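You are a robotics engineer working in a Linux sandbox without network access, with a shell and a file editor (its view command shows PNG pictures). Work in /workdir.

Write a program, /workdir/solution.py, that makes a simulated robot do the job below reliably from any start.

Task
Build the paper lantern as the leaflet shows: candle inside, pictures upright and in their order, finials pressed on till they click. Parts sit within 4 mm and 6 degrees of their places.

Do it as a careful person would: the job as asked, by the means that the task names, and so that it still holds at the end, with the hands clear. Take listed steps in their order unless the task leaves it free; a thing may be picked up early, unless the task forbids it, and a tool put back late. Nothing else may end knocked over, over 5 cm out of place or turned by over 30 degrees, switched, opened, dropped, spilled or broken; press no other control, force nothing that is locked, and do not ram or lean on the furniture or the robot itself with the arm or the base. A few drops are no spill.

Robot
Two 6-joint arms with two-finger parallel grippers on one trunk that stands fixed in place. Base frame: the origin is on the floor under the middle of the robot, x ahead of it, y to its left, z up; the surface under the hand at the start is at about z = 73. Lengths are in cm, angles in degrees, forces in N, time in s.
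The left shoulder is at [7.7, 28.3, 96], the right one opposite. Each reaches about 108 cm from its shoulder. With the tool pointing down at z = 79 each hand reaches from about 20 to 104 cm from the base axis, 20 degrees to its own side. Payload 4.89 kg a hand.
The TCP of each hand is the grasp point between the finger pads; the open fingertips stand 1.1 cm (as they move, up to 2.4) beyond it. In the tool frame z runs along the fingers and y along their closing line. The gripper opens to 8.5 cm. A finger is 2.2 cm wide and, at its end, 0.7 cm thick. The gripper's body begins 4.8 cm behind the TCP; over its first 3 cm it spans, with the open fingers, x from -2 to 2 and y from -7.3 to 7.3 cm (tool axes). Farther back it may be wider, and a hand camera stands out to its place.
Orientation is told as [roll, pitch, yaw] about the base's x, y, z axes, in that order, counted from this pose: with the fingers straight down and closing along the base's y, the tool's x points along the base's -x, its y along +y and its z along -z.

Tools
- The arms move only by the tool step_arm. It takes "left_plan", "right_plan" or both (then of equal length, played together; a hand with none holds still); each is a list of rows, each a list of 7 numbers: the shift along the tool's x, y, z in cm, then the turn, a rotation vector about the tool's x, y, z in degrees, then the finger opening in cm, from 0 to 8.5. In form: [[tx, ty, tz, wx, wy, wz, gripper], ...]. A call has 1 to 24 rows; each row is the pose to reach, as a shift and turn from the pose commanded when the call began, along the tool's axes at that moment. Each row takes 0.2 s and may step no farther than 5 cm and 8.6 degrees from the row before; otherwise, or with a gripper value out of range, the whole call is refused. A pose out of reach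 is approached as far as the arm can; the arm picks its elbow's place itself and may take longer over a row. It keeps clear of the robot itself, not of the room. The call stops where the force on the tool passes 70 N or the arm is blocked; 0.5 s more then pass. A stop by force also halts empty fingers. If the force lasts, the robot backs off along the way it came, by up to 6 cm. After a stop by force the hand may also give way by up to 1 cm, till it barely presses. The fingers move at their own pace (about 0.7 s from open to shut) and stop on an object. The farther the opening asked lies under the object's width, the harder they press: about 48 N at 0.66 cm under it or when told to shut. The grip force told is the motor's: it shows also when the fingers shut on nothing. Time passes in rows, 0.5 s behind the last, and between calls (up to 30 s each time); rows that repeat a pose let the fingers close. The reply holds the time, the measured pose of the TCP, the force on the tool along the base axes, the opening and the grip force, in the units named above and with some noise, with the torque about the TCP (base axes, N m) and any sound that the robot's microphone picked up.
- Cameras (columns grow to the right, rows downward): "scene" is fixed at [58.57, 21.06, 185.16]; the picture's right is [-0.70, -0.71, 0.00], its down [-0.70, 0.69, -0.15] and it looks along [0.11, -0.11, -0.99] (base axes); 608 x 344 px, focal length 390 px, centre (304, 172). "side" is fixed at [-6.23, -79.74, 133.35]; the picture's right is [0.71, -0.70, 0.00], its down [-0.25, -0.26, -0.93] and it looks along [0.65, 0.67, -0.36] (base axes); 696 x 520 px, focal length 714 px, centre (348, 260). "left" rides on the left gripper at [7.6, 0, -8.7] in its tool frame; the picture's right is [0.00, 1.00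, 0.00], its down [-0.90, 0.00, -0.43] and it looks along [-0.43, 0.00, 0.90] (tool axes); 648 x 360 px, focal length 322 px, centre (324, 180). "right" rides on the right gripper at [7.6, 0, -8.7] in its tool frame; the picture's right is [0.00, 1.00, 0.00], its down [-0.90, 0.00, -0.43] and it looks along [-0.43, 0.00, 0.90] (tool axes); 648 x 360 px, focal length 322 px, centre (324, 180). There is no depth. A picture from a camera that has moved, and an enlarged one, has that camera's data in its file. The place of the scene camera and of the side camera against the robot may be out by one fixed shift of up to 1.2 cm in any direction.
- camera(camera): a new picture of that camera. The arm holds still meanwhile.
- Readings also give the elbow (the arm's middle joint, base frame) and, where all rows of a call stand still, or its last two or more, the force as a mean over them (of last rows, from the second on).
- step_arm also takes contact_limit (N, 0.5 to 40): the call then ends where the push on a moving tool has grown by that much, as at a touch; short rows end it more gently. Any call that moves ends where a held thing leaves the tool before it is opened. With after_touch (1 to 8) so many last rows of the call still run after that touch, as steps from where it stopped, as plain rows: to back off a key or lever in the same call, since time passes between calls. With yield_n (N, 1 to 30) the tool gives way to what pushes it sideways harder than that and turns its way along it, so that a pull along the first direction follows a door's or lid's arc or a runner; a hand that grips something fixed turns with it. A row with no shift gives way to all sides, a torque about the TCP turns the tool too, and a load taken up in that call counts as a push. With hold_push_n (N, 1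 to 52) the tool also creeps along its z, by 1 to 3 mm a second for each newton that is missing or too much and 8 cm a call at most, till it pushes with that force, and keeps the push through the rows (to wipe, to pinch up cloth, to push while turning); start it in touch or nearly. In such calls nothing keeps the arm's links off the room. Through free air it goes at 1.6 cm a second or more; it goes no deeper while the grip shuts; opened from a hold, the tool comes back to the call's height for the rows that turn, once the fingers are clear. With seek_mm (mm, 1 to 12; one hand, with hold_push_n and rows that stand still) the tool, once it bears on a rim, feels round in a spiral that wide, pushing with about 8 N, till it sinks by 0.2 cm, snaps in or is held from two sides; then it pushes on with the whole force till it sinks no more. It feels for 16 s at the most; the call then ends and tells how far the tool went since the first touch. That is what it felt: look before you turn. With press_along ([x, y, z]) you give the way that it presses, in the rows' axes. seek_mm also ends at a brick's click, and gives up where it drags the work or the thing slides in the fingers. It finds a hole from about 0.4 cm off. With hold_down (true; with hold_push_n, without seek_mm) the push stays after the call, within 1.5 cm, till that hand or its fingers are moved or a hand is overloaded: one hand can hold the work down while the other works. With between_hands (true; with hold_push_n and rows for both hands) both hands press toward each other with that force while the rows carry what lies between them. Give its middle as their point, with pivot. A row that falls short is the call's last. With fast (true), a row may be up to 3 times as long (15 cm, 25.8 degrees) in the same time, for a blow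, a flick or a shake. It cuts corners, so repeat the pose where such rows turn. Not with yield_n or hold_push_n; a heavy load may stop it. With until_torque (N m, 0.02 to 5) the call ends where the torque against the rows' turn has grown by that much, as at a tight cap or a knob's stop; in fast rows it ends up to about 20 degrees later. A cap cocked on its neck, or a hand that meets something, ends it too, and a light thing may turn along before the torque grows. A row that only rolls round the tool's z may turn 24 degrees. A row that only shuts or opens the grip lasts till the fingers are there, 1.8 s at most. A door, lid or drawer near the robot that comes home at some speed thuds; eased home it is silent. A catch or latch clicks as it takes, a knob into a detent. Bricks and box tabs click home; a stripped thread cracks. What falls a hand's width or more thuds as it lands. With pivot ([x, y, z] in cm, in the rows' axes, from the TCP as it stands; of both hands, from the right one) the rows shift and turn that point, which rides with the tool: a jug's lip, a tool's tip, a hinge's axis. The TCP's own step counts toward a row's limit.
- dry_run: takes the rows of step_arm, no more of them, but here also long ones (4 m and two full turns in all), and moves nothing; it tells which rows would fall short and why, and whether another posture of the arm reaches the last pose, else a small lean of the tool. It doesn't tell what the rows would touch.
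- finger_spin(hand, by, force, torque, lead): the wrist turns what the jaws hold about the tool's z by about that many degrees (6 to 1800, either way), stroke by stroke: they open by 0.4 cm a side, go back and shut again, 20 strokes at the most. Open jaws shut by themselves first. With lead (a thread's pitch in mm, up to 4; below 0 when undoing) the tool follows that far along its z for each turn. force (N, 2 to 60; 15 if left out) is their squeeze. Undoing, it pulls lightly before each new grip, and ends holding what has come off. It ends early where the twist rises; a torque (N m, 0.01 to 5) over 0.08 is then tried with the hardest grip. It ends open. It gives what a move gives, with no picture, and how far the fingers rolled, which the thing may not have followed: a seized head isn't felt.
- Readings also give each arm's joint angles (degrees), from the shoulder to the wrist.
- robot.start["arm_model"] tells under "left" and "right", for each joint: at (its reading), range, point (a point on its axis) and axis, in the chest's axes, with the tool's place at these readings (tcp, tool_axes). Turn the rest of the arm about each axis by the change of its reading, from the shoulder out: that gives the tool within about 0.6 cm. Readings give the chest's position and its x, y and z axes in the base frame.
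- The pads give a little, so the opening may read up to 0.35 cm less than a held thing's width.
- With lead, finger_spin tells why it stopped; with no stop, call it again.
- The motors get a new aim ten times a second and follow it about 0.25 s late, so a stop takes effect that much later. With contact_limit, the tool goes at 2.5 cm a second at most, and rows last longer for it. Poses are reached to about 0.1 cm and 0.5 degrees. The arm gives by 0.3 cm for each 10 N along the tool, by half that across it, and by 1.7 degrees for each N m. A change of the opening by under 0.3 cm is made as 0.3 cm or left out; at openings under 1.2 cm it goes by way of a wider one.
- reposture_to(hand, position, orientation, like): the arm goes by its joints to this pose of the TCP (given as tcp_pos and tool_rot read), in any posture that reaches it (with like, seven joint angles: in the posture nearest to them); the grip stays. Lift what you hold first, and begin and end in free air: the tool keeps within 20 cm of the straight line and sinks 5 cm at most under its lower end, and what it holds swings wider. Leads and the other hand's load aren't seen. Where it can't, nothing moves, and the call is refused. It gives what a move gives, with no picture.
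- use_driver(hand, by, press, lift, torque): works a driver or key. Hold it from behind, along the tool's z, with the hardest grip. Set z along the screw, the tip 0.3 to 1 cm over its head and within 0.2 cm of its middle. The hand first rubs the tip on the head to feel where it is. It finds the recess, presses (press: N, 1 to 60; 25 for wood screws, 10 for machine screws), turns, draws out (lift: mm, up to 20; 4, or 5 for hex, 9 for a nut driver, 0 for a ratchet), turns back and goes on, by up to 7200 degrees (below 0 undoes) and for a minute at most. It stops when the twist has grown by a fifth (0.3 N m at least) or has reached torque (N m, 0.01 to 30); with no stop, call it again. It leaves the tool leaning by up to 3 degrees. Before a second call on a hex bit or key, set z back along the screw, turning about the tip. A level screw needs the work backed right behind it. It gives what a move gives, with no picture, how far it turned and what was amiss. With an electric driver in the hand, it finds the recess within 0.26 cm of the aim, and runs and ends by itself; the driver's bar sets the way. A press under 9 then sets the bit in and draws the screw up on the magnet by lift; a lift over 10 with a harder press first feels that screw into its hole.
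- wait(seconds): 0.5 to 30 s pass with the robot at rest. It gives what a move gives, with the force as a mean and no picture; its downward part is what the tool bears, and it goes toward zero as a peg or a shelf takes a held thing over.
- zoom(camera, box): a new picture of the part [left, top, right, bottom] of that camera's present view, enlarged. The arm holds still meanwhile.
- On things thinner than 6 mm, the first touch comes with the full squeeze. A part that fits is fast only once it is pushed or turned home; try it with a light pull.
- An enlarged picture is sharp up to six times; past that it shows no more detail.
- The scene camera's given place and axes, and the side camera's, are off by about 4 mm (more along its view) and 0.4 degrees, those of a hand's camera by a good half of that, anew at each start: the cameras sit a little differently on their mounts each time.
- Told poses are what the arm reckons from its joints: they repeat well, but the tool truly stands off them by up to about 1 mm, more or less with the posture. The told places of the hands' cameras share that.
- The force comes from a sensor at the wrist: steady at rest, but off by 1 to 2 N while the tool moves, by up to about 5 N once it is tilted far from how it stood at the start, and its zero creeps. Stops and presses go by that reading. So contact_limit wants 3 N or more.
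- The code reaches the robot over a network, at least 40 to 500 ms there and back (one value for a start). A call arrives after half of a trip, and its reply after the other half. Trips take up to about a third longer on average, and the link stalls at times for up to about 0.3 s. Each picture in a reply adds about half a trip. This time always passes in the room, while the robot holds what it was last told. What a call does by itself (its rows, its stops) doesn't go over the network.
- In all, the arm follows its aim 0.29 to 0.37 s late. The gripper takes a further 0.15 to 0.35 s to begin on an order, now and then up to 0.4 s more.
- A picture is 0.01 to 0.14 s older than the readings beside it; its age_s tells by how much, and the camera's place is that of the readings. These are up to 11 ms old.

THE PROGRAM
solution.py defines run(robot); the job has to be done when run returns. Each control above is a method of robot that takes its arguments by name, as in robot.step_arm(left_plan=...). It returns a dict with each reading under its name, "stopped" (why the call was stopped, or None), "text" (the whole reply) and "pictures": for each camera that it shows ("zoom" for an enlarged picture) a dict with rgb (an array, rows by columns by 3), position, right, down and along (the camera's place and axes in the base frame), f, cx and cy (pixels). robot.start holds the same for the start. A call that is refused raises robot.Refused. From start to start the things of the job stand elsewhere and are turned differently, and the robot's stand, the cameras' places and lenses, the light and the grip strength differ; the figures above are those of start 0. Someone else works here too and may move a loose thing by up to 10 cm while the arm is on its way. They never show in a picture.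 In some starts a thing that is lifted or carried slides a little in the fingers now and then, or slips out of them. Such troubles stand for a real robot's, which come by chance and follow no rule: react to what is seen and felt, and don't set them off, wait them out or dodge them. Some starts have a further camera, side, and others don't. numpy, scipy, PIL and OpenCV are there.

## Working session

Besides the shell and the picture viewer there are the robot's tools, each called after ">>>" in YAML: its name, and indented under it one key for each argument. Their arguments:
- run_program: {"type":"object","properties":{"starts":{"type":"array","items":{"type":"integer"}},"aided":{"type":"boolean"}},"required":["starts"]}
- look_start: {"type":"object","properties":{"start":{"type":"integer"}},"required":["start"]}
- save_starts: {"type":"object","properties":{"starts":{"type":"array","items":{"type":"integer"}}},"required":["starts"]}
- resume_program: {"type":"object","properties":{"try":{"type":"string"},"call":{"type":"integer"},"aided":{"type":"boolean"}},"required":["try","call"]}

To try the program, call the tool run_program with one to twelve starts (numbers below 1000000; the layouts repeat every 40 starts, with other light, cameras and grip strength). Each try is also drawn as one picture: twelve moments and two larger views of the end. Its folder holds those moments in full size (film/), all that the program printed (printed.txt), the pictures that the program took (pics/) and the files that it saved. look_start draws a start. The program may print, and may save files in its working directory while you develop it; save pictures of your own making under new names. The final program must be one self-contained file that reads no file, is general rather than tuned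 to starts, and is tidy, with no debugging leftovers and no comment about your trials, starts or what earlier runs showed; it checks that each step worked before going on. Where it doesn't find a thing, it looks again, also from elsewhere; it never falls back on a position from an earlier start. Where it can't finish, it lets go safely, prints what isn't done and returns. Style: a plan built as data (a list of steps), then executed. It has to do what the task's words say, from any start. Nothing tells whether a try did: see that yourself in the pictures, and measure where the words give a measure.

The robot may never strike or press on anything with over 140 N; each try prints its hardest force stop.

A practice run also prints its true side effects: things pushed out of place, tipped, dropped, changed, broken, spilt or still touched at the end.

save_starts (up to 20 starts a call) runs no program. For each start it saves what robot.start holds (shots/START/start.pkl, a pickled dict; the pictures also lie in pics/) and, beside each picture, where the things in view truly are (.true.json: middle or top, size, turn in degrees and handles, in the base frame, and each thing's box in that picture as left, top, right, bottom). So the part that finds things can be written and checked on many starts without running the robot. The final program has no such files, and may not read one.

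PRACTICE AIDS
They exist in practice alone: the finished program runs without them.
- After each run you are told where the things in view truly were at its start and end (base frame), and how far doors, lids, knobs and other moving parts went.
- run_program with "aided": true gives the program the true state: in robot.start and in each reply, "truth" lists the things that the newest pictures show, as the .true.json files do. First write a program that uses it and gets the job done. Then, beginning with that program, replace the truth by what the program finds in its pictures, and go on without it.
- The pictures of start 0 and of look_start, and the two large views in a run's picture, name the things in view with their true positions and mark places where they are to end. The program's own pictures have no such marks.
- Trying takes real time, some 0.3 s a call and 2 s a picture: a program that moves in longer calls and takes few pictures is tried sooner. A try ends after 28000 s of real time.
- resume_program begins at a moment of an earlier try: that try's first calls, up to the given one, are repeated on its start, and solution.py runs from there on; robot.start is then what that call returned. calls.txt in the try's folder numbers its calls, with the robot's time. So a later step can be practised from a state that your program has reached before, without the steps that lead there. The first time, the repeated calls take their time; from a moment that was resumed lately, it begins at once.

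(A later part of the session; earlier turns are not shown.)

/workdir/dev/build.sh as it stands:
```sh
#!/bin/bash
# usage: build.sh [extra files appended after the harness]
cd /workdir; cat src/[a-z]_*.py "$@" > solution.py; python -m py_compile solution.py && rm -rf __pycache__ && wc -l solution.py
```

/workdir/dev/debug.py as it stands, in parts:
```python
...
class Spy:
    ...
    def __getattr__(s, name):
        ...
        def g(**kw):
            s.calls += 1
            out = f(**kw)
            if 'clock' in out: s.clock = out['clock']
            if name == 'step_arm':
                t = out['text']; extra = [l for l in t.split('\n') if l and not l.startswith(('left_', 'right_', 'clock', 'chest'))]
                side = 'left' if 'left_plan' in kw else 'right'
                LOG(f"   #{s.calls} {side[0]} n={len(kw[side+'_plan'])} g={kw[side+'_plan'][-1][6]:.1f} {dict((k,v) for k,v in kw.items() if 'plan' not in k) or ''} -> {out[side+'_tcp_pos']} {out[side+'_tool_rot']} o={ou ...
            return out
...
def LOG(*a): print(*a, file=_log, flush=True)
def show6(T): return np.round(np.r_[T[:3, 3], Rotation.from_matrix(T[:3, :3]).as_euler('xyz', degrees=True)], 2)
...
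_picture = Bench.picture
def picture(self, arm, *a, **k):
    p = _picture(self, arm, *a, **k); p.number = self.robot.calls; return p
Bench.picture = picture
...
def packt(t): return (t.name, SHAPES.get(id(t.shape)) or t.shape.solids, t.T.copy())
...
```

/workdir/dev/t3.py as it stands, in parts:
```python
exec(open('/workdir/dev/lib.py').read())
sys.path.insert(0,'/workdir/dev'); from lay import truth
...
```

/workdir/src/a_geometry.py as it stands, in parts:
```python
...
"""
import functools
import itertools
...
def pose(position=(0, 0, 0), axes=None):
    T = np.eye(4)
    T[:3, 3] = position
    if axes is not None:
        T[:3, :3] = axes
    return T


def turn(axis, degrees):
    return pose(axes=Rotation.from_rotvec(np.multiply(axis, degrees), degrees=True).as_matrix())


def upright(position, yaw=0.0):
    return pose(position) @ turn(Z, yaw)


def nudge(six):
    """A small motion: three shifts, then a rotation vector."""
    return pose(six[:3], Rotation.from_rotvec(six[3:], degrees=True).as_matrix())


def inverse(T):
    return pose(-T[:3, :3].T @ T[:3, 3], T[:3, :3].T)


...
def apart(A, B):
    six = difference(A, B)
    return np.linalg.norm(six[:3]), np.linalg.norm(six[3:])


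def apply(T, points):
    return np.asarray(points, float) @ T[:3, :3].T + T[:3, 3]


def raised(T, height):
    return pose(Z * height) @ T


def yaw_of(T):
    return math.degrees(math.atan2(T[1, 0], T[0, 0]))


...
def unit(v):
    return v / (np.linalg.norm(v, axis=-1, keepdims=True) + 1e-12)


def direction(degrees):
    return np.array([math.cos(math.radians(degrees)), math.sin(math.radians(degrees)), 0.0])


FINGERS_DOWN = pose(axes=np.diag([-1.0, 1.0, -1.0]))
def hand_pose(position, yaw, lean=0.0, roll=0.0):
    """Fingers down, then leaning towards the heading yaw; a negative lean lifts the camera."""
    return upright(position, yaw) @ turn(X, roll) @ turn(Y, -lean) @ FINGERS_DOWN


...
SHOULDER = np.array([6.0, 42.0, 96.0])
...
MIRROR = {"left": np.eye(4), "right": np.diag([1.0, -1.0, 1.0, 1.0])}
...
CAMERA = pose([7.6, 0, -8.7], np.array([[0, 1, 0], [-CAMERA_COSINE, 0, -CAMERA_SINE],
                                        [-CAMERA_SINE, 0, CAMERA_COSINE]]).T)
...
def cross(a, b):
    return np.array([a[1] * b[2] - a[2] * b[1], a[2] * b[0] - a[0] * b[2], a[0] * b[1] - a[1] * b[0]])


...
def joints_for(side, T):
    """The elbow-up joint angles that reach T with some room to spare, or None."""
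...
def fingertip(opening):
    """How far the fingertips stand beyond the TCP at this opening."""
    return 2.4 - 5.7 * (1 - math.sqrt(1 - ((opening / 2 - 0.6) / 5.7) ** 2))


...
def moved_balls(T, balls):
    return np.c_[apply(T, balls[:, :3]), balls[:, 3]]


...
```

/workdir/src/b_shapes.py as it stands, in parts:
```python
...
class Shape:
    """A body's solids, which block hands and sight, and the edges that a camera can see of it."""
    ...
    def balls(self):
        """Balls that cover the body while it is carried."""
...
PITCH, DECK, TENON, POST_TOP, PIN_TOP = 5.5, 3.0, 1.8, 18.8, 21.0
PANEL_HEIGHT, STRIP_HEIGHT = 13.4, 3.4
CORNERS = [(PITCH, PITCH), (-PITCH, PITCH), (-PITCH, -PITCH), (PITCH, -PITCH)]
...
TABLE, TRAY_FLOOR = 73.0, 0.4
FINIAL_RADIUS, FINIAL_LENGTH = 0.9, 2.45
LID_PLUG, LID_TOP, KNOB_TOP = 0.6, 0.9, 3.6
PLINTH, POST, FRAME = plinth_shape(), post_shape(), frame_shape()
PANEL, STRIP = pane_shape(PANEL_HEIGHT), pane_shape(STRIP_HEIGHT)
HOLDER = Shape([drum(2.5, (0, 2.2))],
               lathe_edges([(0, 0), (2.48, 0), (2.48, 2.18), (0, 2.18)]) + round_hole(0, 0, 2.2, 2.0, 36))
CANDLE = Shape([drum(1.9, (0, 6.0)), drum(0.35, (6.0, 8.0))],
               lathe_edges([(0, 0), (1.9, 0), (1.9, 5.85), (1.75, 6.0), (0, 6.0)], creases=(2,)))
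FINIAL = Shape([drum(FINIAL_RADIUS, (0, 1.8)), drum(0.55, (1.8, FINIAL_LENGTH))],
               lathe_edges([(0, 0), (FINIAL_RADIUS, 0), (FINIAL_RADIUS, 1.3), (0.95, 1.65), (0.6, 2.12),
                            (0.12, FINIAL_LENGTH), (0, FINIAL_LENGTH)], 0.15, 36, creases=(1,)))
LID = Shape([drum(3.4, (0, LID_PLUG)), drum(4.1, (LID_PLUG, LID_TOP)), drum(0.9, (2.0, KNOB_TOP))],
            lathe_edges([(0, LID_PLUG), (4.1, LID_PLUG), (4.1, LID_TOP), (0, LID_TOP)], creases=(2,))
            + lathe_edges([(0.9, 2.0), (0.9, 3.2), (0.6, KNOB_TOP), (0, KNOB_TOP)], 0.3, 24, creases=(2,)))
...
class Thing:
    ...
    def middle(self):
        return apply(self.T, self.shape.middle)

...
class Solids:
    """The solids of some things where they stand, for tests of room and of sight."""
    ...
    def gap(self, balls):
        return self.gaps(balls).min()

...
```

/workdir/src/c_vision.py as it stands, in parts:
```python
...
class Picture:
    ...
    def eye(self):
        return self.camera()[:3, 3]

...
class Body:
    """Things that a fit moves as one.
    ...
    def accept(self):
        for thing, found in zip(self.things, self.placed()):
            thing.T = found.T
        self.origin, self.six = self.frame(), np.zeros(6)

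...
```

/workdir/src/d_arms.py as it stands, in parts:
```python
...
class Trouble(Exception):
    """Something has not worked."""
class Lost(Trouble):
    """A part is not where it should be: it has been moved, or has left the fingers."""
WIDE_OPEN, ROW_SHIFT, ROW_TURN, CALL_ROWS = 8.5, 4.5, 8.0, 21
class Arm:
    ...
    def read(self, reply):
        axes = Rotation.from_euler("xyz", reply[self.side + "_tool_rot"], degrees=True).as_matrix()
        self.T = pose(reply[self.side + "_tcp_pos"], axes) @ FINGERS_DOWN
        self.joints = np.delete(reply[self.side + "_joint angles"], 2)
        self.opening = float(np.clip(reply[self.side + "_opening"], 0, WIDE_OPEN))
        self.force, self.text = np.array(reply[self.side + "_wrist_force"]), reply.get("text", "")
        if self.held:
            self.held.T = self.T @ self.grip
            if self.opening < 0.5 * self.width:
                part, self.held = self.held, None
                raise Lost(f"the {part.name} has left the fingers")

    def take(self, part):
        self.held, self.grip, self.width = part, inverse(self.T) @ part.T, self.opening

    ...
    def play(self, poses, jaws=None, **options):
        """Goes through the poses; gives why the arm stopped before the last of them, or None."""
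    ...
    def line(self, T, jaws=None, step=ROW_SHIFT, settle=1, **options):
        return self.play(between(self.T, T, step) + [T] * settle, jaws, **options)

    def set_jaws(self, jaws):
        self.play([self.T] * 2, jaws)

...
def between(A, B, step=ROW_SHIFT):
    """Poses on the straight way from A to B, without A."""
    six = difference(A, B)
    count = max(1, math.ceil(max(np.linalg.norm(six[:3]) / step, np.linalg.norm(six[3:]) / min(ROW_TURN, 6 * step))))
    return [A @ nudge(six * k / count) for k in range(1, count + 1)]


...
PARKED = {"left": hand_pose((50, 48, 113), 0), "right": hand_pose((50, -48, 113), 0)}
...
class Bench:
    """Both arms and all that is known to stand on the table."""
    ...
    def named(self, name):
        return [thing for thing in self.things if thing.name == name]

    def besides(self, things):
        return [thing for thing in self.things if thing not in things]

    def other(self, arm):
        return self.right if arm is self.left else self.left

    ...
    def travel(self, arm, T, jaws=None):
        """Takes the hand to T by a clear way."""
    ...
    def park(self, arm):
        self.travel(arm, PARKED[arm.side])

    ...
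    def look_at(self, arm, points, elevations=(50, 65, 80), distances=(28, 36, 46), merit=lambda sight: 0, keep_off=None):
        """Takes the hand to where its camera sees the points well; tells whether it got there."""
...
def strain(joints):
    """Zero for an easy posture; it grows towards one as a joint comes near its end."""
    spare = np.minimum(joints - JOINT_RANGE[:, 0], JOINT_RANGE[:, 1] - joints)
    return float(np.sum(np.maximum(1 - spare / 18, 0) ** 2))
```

```bash
cd /workdir; cut -c1-210 runs/010_start13/log.txt | grep -v '#' | awk '!/fit.*finial 0.[0-6]/' | head -80; ls runs/010_start13/pics | grep png | tr '\n' ' '; head -5 runs/010_start13/calls.txt; grep '#' runs/010_start13/log.txt | head -5 | cut -c1-300
```

```text
   likely plinth [3, 5, 8, 10, 12] (80.7,20.7,30):0.52 (93.6,-16.1,0):0.20 7.5s
   fit1 [3, 5, 8, 10, 12] plinth 0.86 [-0.17 -0.04 -0.08  0.    0.   -0.29]
   fit2 [3, 5, 8, 10, 12] plinth 0.43 [ 0.05 -0.08 -0.18  0.    0.   -0.91]
   fit3 [28, 31] plinth 0.59 [ 0.2   0.18 -0.06  0.    0.    0.11]
   calib [0.026 0.021 0.017 0.015 0.019 0.022 0.021 0.032] [array([ 0.07, -0.07,  0.2 , -0.01, -0.01, -0.05]), array([ 0.1 ,  0.11, -0.26, -0.13,  0.01, -0.03])] [80.56 20.63 72.93  0.    0.   29.82]
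   likely stand [3, 5, 8, 10, 12] (97.0,50.6,0):0.56 (97.0,56.5,0):0.46 4.8s
   fit4 [3, 5, 8, 10, 12] stand+ 0.69 [-0.02 -0.02 -0.05  0.    0.    0.14]
   fit5 [3, 5, 8, 10, 12] stand+ 0.62 [-0.03  0.02 -0.05  0.    0.    0.29]
   likely rack [3, 5, 8, 10, 12] (73.2,-3.9,-2):0.54 (69.0,-3.9,-2):0.39 4.9s
   fit6 [3, 5, 8, 10, 12] rack+ 0.70 [ 0.07 -0.02  0.01  0.    0.   -0.55]
   fit7 [3, 5, 8, 10, 12] rack+ 0.61 [ 0.27  0.17  0.03  0.    0.   -0.76]
   likely frame [3, 5, 8, 10, 12] (94.1,-16.0,-3):0.47 (79.4,-14.6,-3):0.26 2.8s
   fit8 [3, 5, 8, 10, 12] frame 0.94 [ 0.32 -0.   -0.08  0.    0.    1.08]
   fit9 [3, 5, 8, 10, 12] frame 0.38 [-0.27  0.08  0.03  0.    0.   -1.02]
   likely lid [34] (83.7,43.4,0):0.48 (82.5,73.0,0):0.13 0.1s
   fit10 [35] lid 0.97 [-0.08  0.01 -0.01  0.    0.    0.36]
   likely holder [34] (79.7,61.2,0):0.31 (81.1,72.6,0):0.21 0.1s
   fit11 [36] holder 0.88 [-0.14 -0.19 -0.02  0.    0.   -3.59]
   likely candle [34] (79.9,68.6,0):0.32 (81.1,71.8,0):0.24 0.1s
   fit12 [37] candle 0.89 [-0.08  0.08  0.03  0.    0.    2.26]
   likely finial [34] (91.1,54.2,180):0.43 (90.5,58.8,180):0.42 (74.3,38.8,30):0.36 (80.5,42.8,180):0.20 (80.9,59.6,-30):0.18 0.9s
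   fit13 [38] finial 0.86 [-0.2  -0.07 -0.02  0.    0.   -0.99]
   fit19 [39] finial 0.86 [ -0.04  -0.03  -0.02   0.     0.   -10.34]
   fit25 [40] finial 0.97 [ -0.05   0.26  -0.03   0.     0.   -15.03]
   likely finial [34, 44] (66.7,36.6,-90):0.29 (78.9,59.4,-120):0.26 1.7s
   fit43 [45] finial 1.00 [ 0.08 -0.39 -0.02  0.    0.   10.58]
   fit46 [45] finial 0.88 [-0.03  0.4  -0.01  0.    0.    7.24]
plinth [80.56 20.63 72.93  0.    0.   29.82] 
stand [97.03 50.57 72.95  0.    0.    0.14] 
post [97.05 41.57 73.45  0.    0.    0.14] 
post [97.04 47.57 73.45  0.    0.    0.14] 
post [97.02 53.57 73.45  0.    0.    0.14] 
post [97.01 59.57 73.45  0.    0.    0.14] 
rack [73.22 -3.94 73.01  0.    0.   -2.55] 
chrysanthemum panel [73.22 -3.94 73.41  0.    0.   87.45] 
strip [ 72.65 -16.73  73.41   0.     0.    87.45] 
plum panel [77.22 -4.12 73.41  0.    0.   87.45] 
strip [ 76.65 -16.91  73.41   0.     0.    87.45] 
bamboo panel [81.21 -4.3  73.41  0.    0.   87.45] 
strip [ 80.64 -17.08  73.41   0.     0.    87.45] 
orchid panel [85.21 -4.48 73.41  0.    0.   87.45] 
strip [ 84.64 -17.26  73.41   0.     0.    87.45] 
frame [ 94.4  -16.06  74.32   0.     0.    -1.92] 
bin [0. 0. 0. 0. 0. 0.] [88.75 94.   76.75 19.75 21.    3.75]
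lid [83.59 43.38 73.39  0.    0.    0.36] 
holder [79.53 60.97 73.38  0.    0.   -3.59] 
candle [79.78 68.65 73.03  0.    0.    2.26] 
finial [  92.09   54.08   74.28 -179.01   90.      0.  ] 
finial [  91.63   58.52   74.28 -169.66   90.      0.  ] 
finial [ 73.03  38.71  74.27 -14.97  90.     0.  ] 
finial [66.52 37.38 73.88 79.42 90.    0.  ] 
000_left.png 000_right.png 000_scene.png 000_side.png 003_right.png 006_right.png 010_left.png 012_left.png 015_left.png 018_zoom.png 020_zoom.png 023_zoom.png 027_zoom.png 030_zoom.png 034_zoom.png 037_zoom.png 041_zoom.png 045_left.png 046_zoom.png 047_zoom.png 048_zoom.png 049_zoom.png 051_zoom.png 052_zoom.png 053_zoom.png 054_zoom.png 056_left.png 057_zoom.png 062_zoom.png 066_zoom.png 1 1.4 s step_arm
2 2.9 s step_arm
3 3.1 s camera
4 5.5 s step_arm
5 5.9 s camera
   #1 l n=3 g=8.5  -> [49.98, 47.99, 112.96] [0.0, -0.1, 0.0] o=8.52 F=[0.3, 0.3, -0.1]  left joints allow a turn about the tool's z of: [150.0, -200.0]
   #2 r n=3 g=8.5  -> [59.99, -5.98, 114.98] [0.1, -11.9, 0.0] o=8.52 F=[-1.2, -0.9, -0.9]  right joints allow a turn about the tool's z of: [150.0, -190.0]
   #4 r n=7 g=8.5  -> [60.03, -30.06, 115.07] [0.0, -12.1, 0.0] o=8.52 F=[-0.2, -0.3, -0.5]  right joints allow a turn about the tool's z of: [170.0, -170.0]
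   #6 r n=6 g=8.5  -> [49.97, -47.94, 112.98] [-0.1, -0.2, 0.0] o=8.52 F=[-0.2, 1.2, -0.3]  right joints allow a turn about the tool's z of: [200.0, -150.0]
   #7 l n=9 g=8.5  -> [60.07, 15.98, 115.04] [0.2, -12.0, -0.1] o=8.52 F=[0.6, -0.2, -0.7]  left joints allow a turn about the tool's z of: [180.0, -160.0]
```

```bash
cd /workdir && python - <<'EOF'
import cv2,glob,numpy as np
a=[cv2.imread(sorted(glob.glob(f'runs/010_start{n}/pics/*.png'))[k]) for n in (6,13) for k in (-1,-2)]
a=[i[::-1,::-1] for i in a]
cv2.imwrite('dev/a.png',np.vstack([np.hstack(a[:2]),np.hstack(a[2:])]))
EOF
```

```text
(no output)
```

View /workdir/dev/a.png

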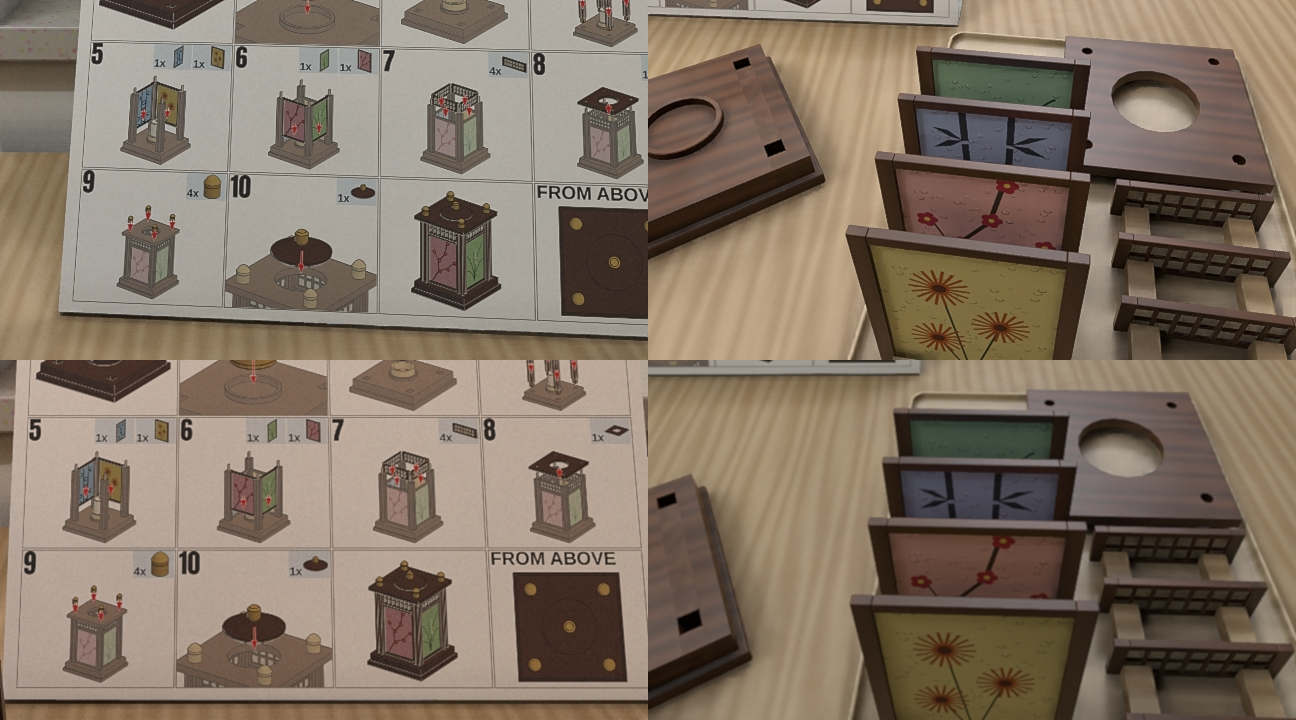

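```bash
cd /workdir && cat > src/f_holds.py <<'EOF'


# ---------------------------------------------------------------- choosing a grip

PAD_HALF, STAND_OFF = 1.1, 6.5


class Hold:
    """A way to grip a part: the tool's pose in the part's frame, set by where the fingertips end."""

    def __init__(self, tips, width, opening, cost=0.0):
        self.T, self.width, self.opening, self.cost = tips @ pose(-fingertip(width) * Z), width, opening, cost

    def backed_off(self, T, distance=STAND_OFF):
        """Where the open hand stands before it takes this hold at T, or after it lets go."""
        upward = abs(T[2, 2]) > 0.8 and self.width < 1
        return raised(T, distance) if upward else T @ pose(-distance * Z)


def tips_at(point, yaw, lean, beyond):
    return hand_pose(point, yaw, lean) @ pose(beyond * Z)


def sine(degrees):
    return abs(math.sin(math.radians(degrees)))


def round_holds(height, lowest, width, opening, leans):
    """Holds from all round at this height, with the fingers no lower than lowest."""
    return [Hold(tips_at(height * Z, yaw, lean, (height - lowest - PAD_HALF * sine(lean)) / sine(90 - lean)),
                 width, opening, abs(lean - 12) / 60) for yaw in range(0, 360, 20) for lean in leans]


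def pane_holds(height, depth):
    return [Hold(tips_at((x, 0, height - 0.3), yaw, lean, depth), 0.5, 2.2, abs(lean) / 50 + abs(x) / 6)
            for x in (0, -1.2, 1.2, -2.4, 2.4) for yaw in (0, 180) for lean in (0, -12, 12, -24, 24, -34, 34)]


def finial_holds():
    """Slanting holds that stay clear of the table under a lying finial, and of the frame under a standing one."""
    return [Hold(hand_pose(direction(yaw) * np.sign(lean) * (FINIAL_RADIUS - 0.15 - PAD_HALF * sine(90 - lean))
                           + (0.3 + PAD_HALF * sine(lean)) * Z, yaw, lean), 1.8, opening, cost + (4 - opening) / 2)
            for yaw in (0, 180) for opening in (4.0, 2.9)
            for lean, cost in ((-72, 0), (-60, 0.1), (-48, 0.6), (72, 0.4), (60, 0.4), (48, 0.8))]


HOLDS = {
    HOLDER: round_holds(1.7, 0.95, 5.0, 7.0, (0, 12, 24)),
    CANDLE: round_holds(4.8, 3.0, 3.8, 6.0, (0, 15, 30, 42)),
    LID: round_holds(2.7, 1.4, 1.8, 4.0, (0, 15, 30)),
    POST: [Hold(tips_at(height * Z, yaw, lean, 1.7), 1.8, 3.6, abs(height - 11.5) / 8 + abs(lean - 45) / 60)
           for yaw in (0, 90, 180, 270) for height in (11.5, 14, 16.5) for lean in (45, 55, 68)],
    PANEL: pane_holds(PANEL_HEIGHT, 1.5),
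    STRIP: pane_holds(STRIP_HEIGHT, 1.0),
    FRAME: [Hold(turn(Z, side) @ tips_at((0, 5.42, 0.5), yaw, lean, (0.42 - PAD_HALF * sine(lean)) / sine(90 - lean)),
                 4.15, 6.0, abs(lean) / 20) for side in (0, 90, 180, 270) for yaw in (0, 180) for lean in (0, -12, 12)],
    FINIAL: finial_holds(),
}
LIFT = {POST: 4.5, PANEL: 5.0}


def lift_of(part):
    return LIFT.get(part.shape, 4.0)


def visit_cost(room, hold, T, lift):
    """What it costs to stand at T with this hold, rise by lift and come or go open; None if there is no room."""
    joints = joints_for(room.side, T)
    if joints is None or room.around(joints, hold.opening) < 0 or room.around(joints, hold.width) < 0:
        return None
    way = [(hold.backed_off(T, distance), hold.opening) for distance in (STAND_OFF, 4, 2, 1)]
    way += [(raised(T, height), hold.width) for height in np.linspace(lift, 1, math.ceil(lift / 2.5))]
    gaps = []
    for at, opening in way:
        gaps.append(room.at(at, opening))
        if gaps[-1] < 0:
            return None
    return (1.5 * max(1 - min(gaps), 0) + strain(joints) + strain(joints_for(room.side, raised(T, lift)))
            + abs(joints[5]) / 400)


Move = collections.namedtuple("Move", "cost arm hold turn")


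def choose_move(bench, part, homes, rise, holds, arms):
    """The best arm, hold and one of the homes (poses by their turn) for bringing the part there, or None."""
    picks, moves = [], []
    for arm in arms:
        room = bench.room(arm, [part], alone=True)
        for hold in holds:
            cost = visit_cost(room, hold, part.T @ hold.T, lift_of(part))
            if cost is not None:
                picks.append((cost + hold.cost + 0.8 * (arm is not arms[0]), arm, hold, room))
    for cost, arm, hold, room in sorted(picks, key=lambda pick: pick[0]):
        if moves and cost > min(move.cost for move in moves) - 0.3:
            break
        start = joints_for(arm.side, part.T @ hold.T)
        for key, home in homes.items():
            more = visit_cost(room, hold, home @ hold.T, rise)
            if more is not None:
                effort = np.abs(joints_for(arm.side, home @ hold.T) - start).sum() / 600
                moves.append(Move(cost + more + effort, arm, hold, key))
    return min(moves, key=lambda move: move.cost, default=None)
EOF
cat > src/g_joining.py <<'EOF'


# ---------------------------------------------------------------- seats

ANY_TURN, QUARTER_TURNS, HALF_TURNS = range(0, 360, 15), (0, 90, 180, 270), (0, 180)
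SIDES = [turn(Z, 90 * k) @ upright((0, PITCH, 0)) for k in range(4)]


class Seat:
    """Where a part belongs on a base, and how far above that it first meets its guides."""

    def __init__(self, base, offset, entry, turns, guides=(), clear=None):
        self.base, self.offset, self.entry, self.turns = base, offset, entry, turns
        self.guides, self.clear = list(guides) or [base], clear or entry

    def home(self, angle=0):
        return self.base.T @ self.offset @ turn(Z, angle)

    def mouth(self, angle=0):
        return raised(self.home(angle), self.entry)

    def landmarks(self):
        """Points round the mouth that the cameras have to see."""
        return apply(self.mouth(), [(1, 0, 0), (0, 1, 0), (-1, 0, 0), (0, -1, 0)])


class PostsSeat(Seat):
    """A seat between or on posts, whose tops may stand a little off their places."""

    def tops(self):
        return np.array([apply(post.T, POST_TOP * Z) for post in self.guides])

    def mouth(self, angle=0):
        tops, plain = self.tops(), Seat.mouth(self, angle)
        feet = np.array([apply(self.base.T, (*min(CORNERS, key=lambda corner: np.linalg.norm(
            apply(inverse(self.base.T), top)[:2] - corner)), 0)) for top in tops])
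        a, b = feet - feet.mean(0), tops - tops.mean(0)
        twist = math.degrees(math.atan2(np.cross(a, b)[:, 2].sum(), (a * b)[:, :2].sum()))
        return pose([*tops.mean(0)[:2], plain[2, 3]], turn(Z, twist)[:3, :3] @ plain[:3, :3])

    def landmarks(self):
        return np.vstack([self.tops() + height * Z for height in (-1, 2)])


class PinSeat(Seat):
    """A finial's seat on the frame, round the pin of a post."""

    def home(self, angle=0):
        pin, frame = apply(self.guides[0].T, (POST_TOP + 1.5) * Z), self.base.T
        return upright((pin[0], pin[1], frame[2, 3] + 1.0), angle)


# ---------------------------------------------------------------- picking up

def standing_body(part, reach):
    """How a part that stands or lies on the table may differ from where it is thought to be."""
    if part.shape is POST:
        return Body([part], part.T, (0.4, 0.4, 0.05, 1, 1, 2), (reach / 2, reach / 2, 0, 0, 0, 3))
    if part.shape in (PANEL, STRIP):
        return Body([part], part.T, (0.5, 0.3, 0.05, 1.5, 0, 1.5), (reach, reach / 2, 0, 0, 0, 2))
    twist = {FINIAL: 20, FRAME: 4, PLINTH: 4}.get(part.shape, 0)
    return Body([part], pose(part.middle()), (1, 1, 0.05, 0, 0, twist), (reach, reach, 0, 0, 0, twist))


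def reach_for(bench, arm, part, hold):
    """Brings the open hand round the part, after a last look at where it is."""
    for _ in range(3):
        bench.travel(arm, hold.backed_off(part.T @ hold.T), min(WIDE_OPEN, hold.opening + 2.5))
        body, before = standing_body(part, 0.8), part.T
        fit([bench.picture(arm, part.corners(), 1.5)], [body], bench.besides([part]))
        if body.agreement < 0.45:
            raise Lost(f"the {part.name} is not where it was")
        body.accept()
        if apart(before @ hold.T, part.T @ hold.T)[0] < 0.6:
            break
    T = part.T @ hold.T
    arm.line(hold.backed_off(T), hold.opening, settle=2)
    if arm.line(hold.backed_off(T, 2.5), step=1.5, settle=0) or arm.line(T, step=0.4, contact_limit=7):
        arm.line(hold.backed_off(T))
        raise Lost(f"the fingers met something on their way to the {part.name}")


def pick_up(bench, arm, part, hold):
    reach_for(bench, arm, part, hold)
    arm.set_jaws(0)
    if abs(arm.opening - hold.width + 0.1) > 0.4:
        let_go(arm, hold)
        raise Lost(f"the {part.name} was not gripped")
    arm.take(part)
    arm.grip[1, 3] -= apply(arm.grip, apply(hold.T, np.zeros(3)))[1]
    if arm.line(raised(arm.T, lift_of(part)), step=0.6, contact_limit=20):
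        raise Trouble(f"the {part.name} is stuck")


def let_go(arm, hold):
    arm.held = None
    arm.set_jaws(hold.opening)
    arm.line(hold.backed_off(arm.T), step=1.5, settle=0)


# ---------------------------------------------------------------- joining

def held_body(arm, first):
    """How the part in the fingers may differ from where it is thought to be: mostly along the pads."""
    frame = arm.T @ pose((fingertip(arm.width) - 1) * Z)
    search = (0.7, 0.15, 0.9, 1, 7, 1) if first else (0.3, 0.05, 0.3, 0, 2, 0)
    if arm.held.shape in (FRAME, FINIAL):
        search = np.add(search, (0, 0, 0, 3, 0, 3))
    return Body([arm.held], frame, (0.5, 0.1, 0.5, 1.5, 5, 1.5), search)


def guide_body(guide):
    if guide.shape is POST:
        return Body([guide], guide.T @ pose(Z), (0.06, 0.06, 0.05, 1, 1, 1), (0, 0, 0, 1.5, 1.5, 0))
    return Body([guide], guide.T, (0.3, 0.3, 0.05, 0.1, 0.1, 0.5 * (guide.shape in (PLINTH, FRAME))), (0.3, 0.3, 0, 0, 0, 0))


def lantern_body(bench, reach=0.8):
    plinth = bench.built[0]
    return Body(bench.built, plinth.T, (1, 1, 0.03, 0, 0, 3), (reach, reach, 0, 0, 0, 3))


def check_lantern(bench, arm):
    """Corrects the place of all that is built so far."""
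    body = lantern_body(bench)
    fit([bench.picture(arm, bench.built[0].corners(), 2.0)], [body], bench.besides(bench.built))
    if body.agreement > 0.4:
        body.accept()
    return body.agreement > 0.4


def foot_of(part):
    corners = part.shape.corners
    return apply(part.T, np.c_[corners[:, :2], np.minimum(corners[:, 2], 2.5)])


def watch(bench, arm, seat, hold):
    """Takes the other hand to where it sees the held part and its seat from a new side."""
    part, observer = arm.held, bench.other(arm)
    points = np.vstack([foot_of(part), seat.landmarks()])
    own = unit((points.mean(0) - (arm.T @ CAMERA)[:3, 3]) * (X + Y))
    down = raised(arm.T, seat.home()[2, 3] - part.T[2, 3])
    keep_off = np.vstack([arm.balls(down), arm.balls(hold.backed_off(down))])

    def merit(sight):
        return min(abs(cross(own, unit(sight * (X + Y)))[2]), 0.85) * 2 - abs(sight[2]) / 2

    elevations = (14, 22, 32) if part.shape is FRAME else (22, 34, 48)
    if not bench.look_at(observer, points, elevations, (26, 34, 44), merit, keep_off):
        raise Trouble(f"the {part.name} cannot be watched")


def measure(bench, arm, seat, first):
    """Finds the held part and the guides of its seat in both hands' pictures."""
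    part, observer = arm.held, bench.other(arm)
    points = np.vstack([foot_of(part), seat.landmarks()])
    pictures = [bench.picture(each, points, 1.5 if first else 0.8) for each in (arm, observer)]
    if part.shape in (POST, PANEL, CANDLE) and first:
        pictures.append(bench.picture(observer, np.vstack([points, part.corners()]), 1.5))
    bodies = [held_body(arm, first)] + [guide_body(guide) for guide in seat.guides]
    fit(pictures, bodies, bench.besides([part] + seat.guides))
    if bodies[0].agreement < 0.35:
        raise Trouble(f"the {part.name} in the fingers was not made out")
    for body in bodies:
        if body.agreement > 0.3:
            body.accept()
    arm.grip = inverse(arm.T) @ part.T


def bring(arm, T, **options):
    """Moves the held part to T."""
    return arm.line(T @ inverse(arm.grip), **options)


def nearest_turn(part, seat, angle):
    """The turn in its seat that asks least of a round part, and the planned one for others."""
    if seat.turns is not ANY_TURN:
        return angle
    relative = inverse(seat.home()) @ part.T
    return math.degrees(math.atan2(relative[1, 0] - relative[0, 1], relative[0, 0] + relative[1, 1]))


def line_up(bench, arm, seat, angle):
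    """Measures and corrects till the part hangs straight over its seat."""
    part = arm.held
    for look in range(5):
        measure(bench, arm, seat, look == 0)
        angle = nearest_turn(part, seat, angle)
        target = raised(seat.mouth(angle), seat.clear - seat.entry + 0.5)
        shift, twist = apart(part.T, target)
        bring(arm, target, step=0.5)
        if look and shift < 0.15 and twist < 1.0:
            break
    return angle


def lower(arm, seat, angle):
    """Feels the part down into its seat; gives how far it has stayed above it."""
    mouth, home = seat.mouth(angle), seat.home(angle)
    stages = [(raised(mouth, 0.3), 0.4, 4), (raised(mouth, -min(0.6, seat.entry / 2)), 0.08, 5)]
    if seat.entry > 1.5:
        stages.append((raised(home, 0.45), 0.4, 8))
    for T, step, limit in stages + [(raised(home, -0.25), 0.08, 6)]:
        if arm.held.T[2, 3] - T[2, 3] > 0.25 and bring(arm, T, step=step, settle=0, contact_limit=limit):
            break
    return arm.held.T[2, 3] - home[2, 3]


def join(bench, part, seat, arms):
    """Picks the part up and sets it into its seat."""
    move = choose_move(bench, part, {angle: seat.home(angle) for angle in seat.turns}, seat.clear + 2,
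                       HOLDS[part.shape], arms)
    if move is None:
        raise Trouble(f"there is no way to bring the {part.name} to its seat")
    arm, hold, angle = move.arm, move.hold, move.turn
    bench.park(bench.other(arm))
    pick_up(bench, arm, part, hold)
    bench.travel(arm, raised(seat.home(angle), seat.clear + 1.8) @ inverse(arm.grip))
    watch(bench, arm, seat, hold)
    check_lantern(bench, bench.other(arm))
    for _ in range(4):
        angle = line_up(bench, arm, seat, angle)
        if lower(arm, seat, angle) < 0.3:
            break
        bring(arm, raised(arm.held.T, seat.home()[2, 3] + seat.clear + 0.8 - arm.held.T[2, 3]), step=0.6)
    else:
        raise Trouble(f"the {part.name} does not go in")
    if part.shape is FINIAL:
        arm.play([arm.T] * 8, hold_push_n=45, press_along=list(map(float, -arm.T[2, :3])))
    let_go(arm, hold)
    part.T = seat.home(angle)
    bench.built.append(part)
    body = Body([part], part.T, (0.3, 0.3, 0.3, 1, 1, 1), (0.2, 0.2, 0.5, 0, 0, 0))
    fit([bench.picture(bench.other(arm), part.corners(), 1.5)], [body], bench.besides([part]))
EOF
cat > src/h_plan.py <<'EOF'


# ---------------------------------------------------------------- the steps of the leaflet

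RING_HOLDS = [Hold(hand_pose((0, 0, DECK + 0.12), yaw), 6.0, 8.2) for yaw in range(0, 360, 15)]


def working_places(bench, plinth):
    """Free places for the plinth, the best first: near the right arm, with a corner towards it."""
    shoulder = apply(MIRROR["right"], SHOULDER)
    around = Solids(bench.besides([plinth]))
    panels = Solids([thing for thing in bench.things if thing.shape is PANEL])
    rim = np.array([(*point, 0.3) for point in PLINTH.edges[:, :3]]) - [0, 0, 0.6, 0]
    places = []
    for x, y in itertools.product(np.arange(bench.front + 9.5, plinth.T[0, 3] + 3), plinth.T[1, 3] + np.arange(-16, 12)):
        radial = math.degrees(math.atan2(y - shoulder[1], x - shoulder[0]))
        twist = (radial - yaw_of(plinth.T)) % 90 - 45
        T = upright((x, y, plinth.T[2, 3]), yaw_of(plinth.T) + twist)
        if panels.gap(np.array([[x, y, TABLE + 8, 0]])) > 15:
            places.append((math.hypot(x - shoulder[0], y - shoulder[1]) + 0.1 * apart(plinth.T, T)[0], T))
    start = min(around.gap(moved_balls(plinth.T, rim)), 1.0)
    for _, T in sorted(places, key=lambda place: place[0]):
        gaps = [around.gap(moved_balls(at, rim)) for at in between(plinth.T, T, 1.0)]
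        if min(gaps) > start - 0.2 and gaps[-1] > 1.5:
            yield T


def set_plinth(bench):
    """Slides the plinth by its ring to where both hands reach over the lantern."""
    plinth = bench.named("plinth")[0]
    bench.built = [plinth]
    for place in itertools.islice(working_places(bench, plinth), 5):
        move = choose_move(bench, plinth, {0: place}, 3, RING_HOLDS, (bench.right, bench.left))
        if move:
            bench.park(bench.other(move.arm))
            reach_for(bench, move.arm, plinth, move.hold)
            move.arm.set_jaws(0)
            move.arm.take(plinth)
            bring(move.arm, pose((*place[:2, 3], plinth.T[2, 3]), place[:3, :3]), step=0.7)
            let_go(move.arm, move.hold)
            bench.look_at(move.arm, plinth.corners())
            if not check_lantern(bench, move.arm):
                raise Lost("the plinth was not found after it was slid")
            return


def loose(bench, name):
    return [thing for thing in bench.named(name) if thing not in bench.built]


def corner_posts(bench, points):
    posts = [thing for thing in bench.built if thing.shape is POST]
    return [min(posts, key=lambda post: np.linalg.norm(post.T[:2, 3] - point[:2])) for point in points]


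def far_first(bench, side, offsets):
    shoulder, plinth = apply(MIRROR[side], SHOULDER), bench.built[0]
    return sorted(offsets, key=lambda offset: -np.linalg.norm((plinth.T @ offset)[:2, 3] - shoulder[:2]))


def side_of(bench, number):
    """The sides of the plinth counted anticlockwise from above, so that 0 and 1 face the right arm."""
    plinth = bench.built[0]
    towards = apply(inverse(plinth.T), apply(MIRROR["right"], SHOULDER))
    first = max(range(4), key=lambda k: (SIDES[k][:3, 3] + SIDES[(k + 1) % 4][:3, 3]) @ towards)
    return SIDES[(first + number) % 4]


def groove_seat(bench, number, height):
    plinth, side = bench.built[0], side_of(bench, number)
    posts = corner_posts(bench, apply(plinth.T @ side, [(-PITCH, 0, 0), (PITCH, 0, 0)]))
    entry = POST_TOP - TENON - height
    return PostsSeat(plinth, raised(side, DECK + height), entry, HALF_TURNS, posts, entry + PIN_TOP - POST_TOP)


def fit_holder(bench):
    join(bench, loose(bench, "holder")[0], Seat(bench.built[0], pose(DECK * Z), 0.7, ANY_TURN), bench.arms)


def fit_candle(bench):
    join(bench, loose(bench, "candle")[0], Seat(bench.named("holder")[0], pose(0.5 * Z), 1.7, ANY_TURN), bench.arms)


def fit_post(bench, number):
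    if number == 0:
        bench.sockets = far_first(bench, "left", [pose((x, y, DECK - TENON)) for x, y in CORNERS])
    post = min(loose(bench, "post"), key=lambda post: post.T[1, 3])
    join(bench, post, Seat(bench.built[0], bench.sockets[number], TENON, QUARTER_TURNS), bench.arms)


def fit_panel(bench, name, number):
    join(bench, loose(bench, name + " panel")[0], groove_seat(bench, number, 0), bench.arms[::-1])


def fit_strip(bench, number):
    strip = min(loose(bench, "strip"), key=lambda strip: strip.T[0, 3])
    join(bench, strip, groove_seat(bench, number, PANEL_HEIGHT), bench.arms[::-1])


def fit_frame(bench):
    posts = [thing for thing in bench.built if thing.shape is POST]
    seat = PostsSeat(bench.built[0], pose((DECK + POST_TOP - TENON) * Z), PIN_TOP - POST_TOP, QUARTER_TURNS, posts)
    join(bench, loose(bench, "frame")[0], seat, bench.arms[::-1])


def fit_finial(bench, number):
    post = corner_posts(bench, [(bench.built[0].T @ bench.sockets[number])[:3, 3]])
    join(bench, loose(bench, "finial")[0], PinSeat(bench.named("frame")[0], None, 1.2, ANY_TURN, post), bench.arms)


def fit_lid(bench):
    join(bench, loose(bench, "lid")[0], Seat(bench.named("frame")[0], pose((1 - LID_PLUG) * Z), LID_PLUG, ANY_TURN),
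         bench.arms)


PLAN = [
    ("find the parts", survey, ()),
    ("set the plinth", set_plinth, ()),
    ("holder into the ring", fit_holder, ()),
    ("candle into the holder", fit_candle, ()),
    *[(f"post {k + 1}", fit_post, (k,)) for k in range(4)],
    *[(f"{name} panel", fit_panel, (name, side))
      for name, side in (("bamboo", 3), ("chrysanthemum", 2), ("orchid", 1), ("plum", 0))],
    *[(f"lattice strip {k + 1}", fit_strip, (3 - k,)) for k in range(4)],
    ("top frame", fit_frame, ()),
    *[(f"finial {k + 1}", fit_finial, (k,)) for k in range(4)],
    ("lid", fit_lid, ()),
]
EOF
sed -i 's/^import functools/import collections\nimport functools/' src/a_geometry.py
python - <<'EOF'
s=open('/workdir/dev/debug.py').read()
s=s.replace("p = _picture(self, arm, *a, **k); p.number = self.robot.calls; return p","p = _picture(self, arm, *a, **k); self.robot.pics += 1; p.number = self.robot.pics; return p")
s=s.replace("if l and not l.startswith(('left_', 'right_', 'clock', 'chest'))]","if l and not l.startswith(('left_', 'right_', 'clock', 'chest')) and 'joints allow' not in l]")
s+='''
import warnings; warnings.filterwarnings('ignore', message='Gimbal')
_choose = choose_move
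def choose_move(bench, part, *a):
    t = _time.process_time(); m = _choose(bench, part, *a)
    LOG('   move', part.name, m and (round(m.cost, 2), m.arm.side, show6(m.hold.T @ FINGERS_DOWN), m.turn), f"{_time.process_time()-t:.1f}s"); return m
_lower = lower
def lower(arm, seat, angle):
    r = _lower(arm, seat, angle); LOG(f'   lower {arm.held.name} left {r:.2f}'); return r
def dump(bench, k):
    d = dict(things=[packt(t) for t in bench.things], bounds=[packt(t) for t in bench.bounds], built=[bench.things.index(t) for t in bench.built],
             mounts=[a.mount for a in bench.arms], jaws=[a.jaws for a in bench.arms], step=k, calls=bench.robot.calls,
             rest={n: v for n, v in vars(bench).items() if n in ('front', 'sockets')})
    pickle.dump(d, open(f'state{k}.pkl', 'wb'))
def unpackt(t): return Thing(t[0], globals()[t[1]] if isinstance(t[1], str) else Shape(t[1]), t[2])
def restore(bench, path):
    d = pickle.load(open(path, 'rb'))
    bench.things = [unpackt(t) for t in d['things']]; bench.bounds = [unpackt(t) for t in d['bounds']]; bench.built = [bench.things[i] for i in d['built']]
    for a, m, j in zip(bench.arms, d['mounts'], d['jaws']): a.mount, a.jaws = m, j
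    vars(bench).update(d['rest']); bench.robot.calls = d['calls']; return d['step']
RESUME, STOP = None, 99
def run(robot):
    t = _time.time(); spy = Spy(robot); spy.clock = 0
    if RESUME: spy.start = robot.wait(seconds=0.5)
    bench = Bench(spy); first = restore(bench, RESUME) if RESUME else 0
    spy.calls += bool(RESUME)
    for k, (name, step, args) in enumerate(PLAN[:STOP]):
        if k < first: continue
        dump(bench, k); LOG(f"== {k} {name} call {spy.calls} t={spy.clock:.0f} real={_time.time()-t:.0f}")
        try: step(bench, *args)
        except Exception as e:
            LOG(traceback.format_exc()); print('FAILED', k, name, repr(e)); return
    dump(bench, k + 1); print('done', spy.calls)
'''
open('/workdir/dev/debug.py','w').write(s)
EOF
cat > dev/plan_test.py <<'EOF'
"""kinematic dry run of the planner on a saved world"""
__name__='offline'
exec(open('/workdir/dev/lib.py').read())
class FakeRobot:
    class Refused(Exception): pass
    def __init__(s):
        s.T={k:PARKED[k].copy() for k in PARKED}; s.g={k:8.5 for k in PARKED}; s.calls=0; s.rows=0; s.start=s.reply(); s.width=0
    def reply(s):
        r={'stopped':None,'text':''}
        for k in s.T:
            q=joints_for(k,s.T[k])
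            if q is None: print('   !! out of range',k,show6(s.T[k])); q=s.q[k]
            s.q=getattr(s,'q',{}); s.q[k]=q
            r.update({k+'_tcp_pos':s.T[k][:3,3],k+'_tool_rot':Rotation.from_matrix((s.T[k]@FINGERS_DOWN)[:3,:3]).as_euler('xyz',degrees=True),k+'_joint angles':np.insert(q,2,0),k+'_opening':s.g[k],k+'_wrist_force':[0,0,0]})
        return r
    def step_arm(s,**kw):
        k='left' if 'left_plan' in kw else 'right'; rows=kw[k+'_plan']; s.calls+=1; s.rows+=len(rows)+2.5
        P=[np.eye(4)]+[nudge(r[:6]) for r in rows]
        for a,b in zip(P,P[1:]): assert apart(a,b)[0]<5 and apart(a,b)[1]<8.6,apart(a,b)
        s.T[k]=s.T[k]@P[-1]; s.g[k]=rows[-1][6] or s.width; return s.reply()
def unpackt(t): return Thing(t[0], globals()[t[1]] if isinstance(t[1], str) else Shape(t[1]), t[2])
def fit(pictures,bodies,others):
    for b in bodies: b.agreement=1
Bench.picture=lambda *a,**k:None
_c=choose_move
def choose_move(bench,part,*a):
    t=time.time(); m=_c(bench,part,*a)
    if m: bench.robot.width=m.hold.width
    if V or not m: print('   move',part.name,m and (round(m.cost,2),m.arm.side,show6(m.hold.T@FINGERS_DOWN),m.turn),f'{time.time()-t:.1f}s')
    if m: COSTS.append(round(m.cost,1))
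    return m
V=True; COSTS=[]
import warnings; warnings.filterwarnings('ignore')
def go(things,bounds,front):
    r=FakeRobot(); b=Bench(r); b.things,b.bounds,b.front=things,bounds,front
    for name,step,args in PLAN[1:]:
        t=time.time()
        try: step(b,*args)
        except Trouble as e: print('TROUBLE',name,e); break
        if V: print(name,f'{time.time()-t:.1f}s',r.calls,show6(b.built[-1].T))
    return b
if len(sys.argv)>1 and sys.argv[1].endswith('pkl'):
    W=[unpackt(t) for t in pickle.load(open(sys.argv[1],'rb'))]
    b=go(W[:-1],W[-1:],W[-1].shape.corners[:,0].min()+5); print(b.robot.rows*0.2)
EOF
python dev/plan_test.py runs/010_start13/world.pkl
```

```text
   move plinth (np.float64(0.95), 'left', array([  0.  ,   0.  ,   4.99,   0.  ,   0.  , -30.  ]), 0) 0.1s
set the plinth 0.3s 9 [77.77 16.63 72.93  0.    0.   -5.75]
   move holder (np.float64(0.11), 'left', array([ -0.3 ,  -0.11,   3.21,   0.  , -12.  ,  20.  ]), 330) 0.2s
holder into the ring 0.8s 23 [ 77.77  16.63  75.93   0.     0.   -35.75]
   move candle (np.float64(0.3), 'left', array([ -0.09,  -0.15,   5.46,   0.  , -15.  ,  60.  ]), 330) 0.2s
candle into the holder 0.8s 39 [ 77.77  16.63  76.43   0.     0.   -65.75]
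   move post (np.float64(0.17), 'left', array([ -0.49,   0.  ,  11.99,   0.  , -45.  ,   0.  ]), 0) 0.0s
post 1 0.6s 55 [82.69 10.61 74.13  0.    0.   -5.75]
   move post (np.float64(0.17), 'left', array([ -0.49,   0.  ,  11.99,   0.  , -45.  ,   0.  ]), 0) 0.0s
post 2 0.6s 71 [83.79 21.56 74.13  0.    0.   -5.75]
   move post (np.float64(0.31), 'left', array([ -0.49,   0.  ,  11.99,   0.  , -45.  ,   0.  ]), 0) 0.0s
post 3 1.6s 87 [71.75 11.71 74.13  0.    0.   -5.75]
   move post (np.float64(0.3), 'left', array([ -0.49,   0.  ,  11.99,   0.  , -45.  ,   0.  ]), 0) 0.0s
post 4 0.7s 103 [72.85 22.66 74.13  0.    0.   -5.75]
   move bamboo panel (np.float64(1.49), 'left', array([  0.  ,   0.  ,  13.99,   0.  ,   0.  , 180.  ]), 180) 0.3s
bamboo panel 1.3s 121 [ 78.32  22.11  75.93   0.     0.   174.25]
   move chrysanthemum panel (np.float64(1.61), 'left', array([  0.18,  -0.  ,  13.97,   0.  , -12.  , 180.  ]), 180) 0.6s
chrysanthemum panel 1.3s 139 [83.24 16.08 75.93  0.    0.   84.25]
   move orchid panel (np.float64(1.35), 'right', array([  0.84,   0.  ,  13.91,   0.  , -24.  ,   0.  ]), 180) 0.3s
orchid panel 1.2s 157 [77.22 11.16 75.93  0.    0.   -5.75]
   move plum panel (np.float64(1.23), 'right', array([  0.84,   0.  ,  13.91,   0.  , -24.  ,   0.  ]), 0) 0.5s
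plum panel 1.3s 175 [72.3  17.19 75.93  0.    0.   84.25]
   move strip (np.float64(1.21), 'left', array([  0.  ,   0.  ,   4.49,   0.  ,   0.  , 180.  ]), 180) 0.4s
lattice strip 1 1.2s 193 [ 78.32  22.11  89.33   0.     0.   174.25]
   move strip (np.float64(1.6), 'left', array([  0.29,  -0.  ,   4.46,   0.  , -12.  , 180.  ]), 180) 0.4s
lattice strip 2 1.2s 210 [83.24 16.08 89.33  0.    0.   84.25]
   move strip (np.float64(0.82), 'right', array([  0.29,  -0.  ,   4.46,   0.  , -12.  , 180.  ]), 0) 0.3s
lattice strip 3 1.0s 227 [ 77.22  11.16  89.33   0.     0.   174.25]
   move strip (np.float64(0.78), 'right', array([ -0.29,   0.  ,   4.46,   0.  , -12.  ,   0.  ]), 0) 0.3s
lattice strip 4 1.0s 244 [72.29 17.19 89.32  0.    0.   84.25]
   move frame (np.float64(0.87), 'right', array([ -0.42,  -5.42,   2.47,   0.  , -12.  ,  -0.  ]), 0) 0.0s
top frame 1.2s 260 [77.77 16.63 92.92  0.    0.   -5.75]
   move finial (np.float64(0.9), 'left', array([ -1.87,   0.  ,   2.45,   0.  ,  60.  , 180.  ]), 300) 0.1s
finial 1 0.8s 277 [ 82.71  10.59  93.89   0.     0.   -60.  ]
   move finial (np.float64(0.87), 'left', array([ -1.87,   0.  ,   2.45,   0.  ,  60.  , 180.  ]), 255) 0.1s
finial 2 1.1s 294 [  83.84   21.59   93.82    0.      0.   -105.  ]
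   move finial None 0.0s
TROUBLE finial 3 there is no way to bring the finial to its seat
620.4000000000001
```

```bash
cd /workdir && dev/build.sh dev/debug.py
```

```text
1717 solution.py
```

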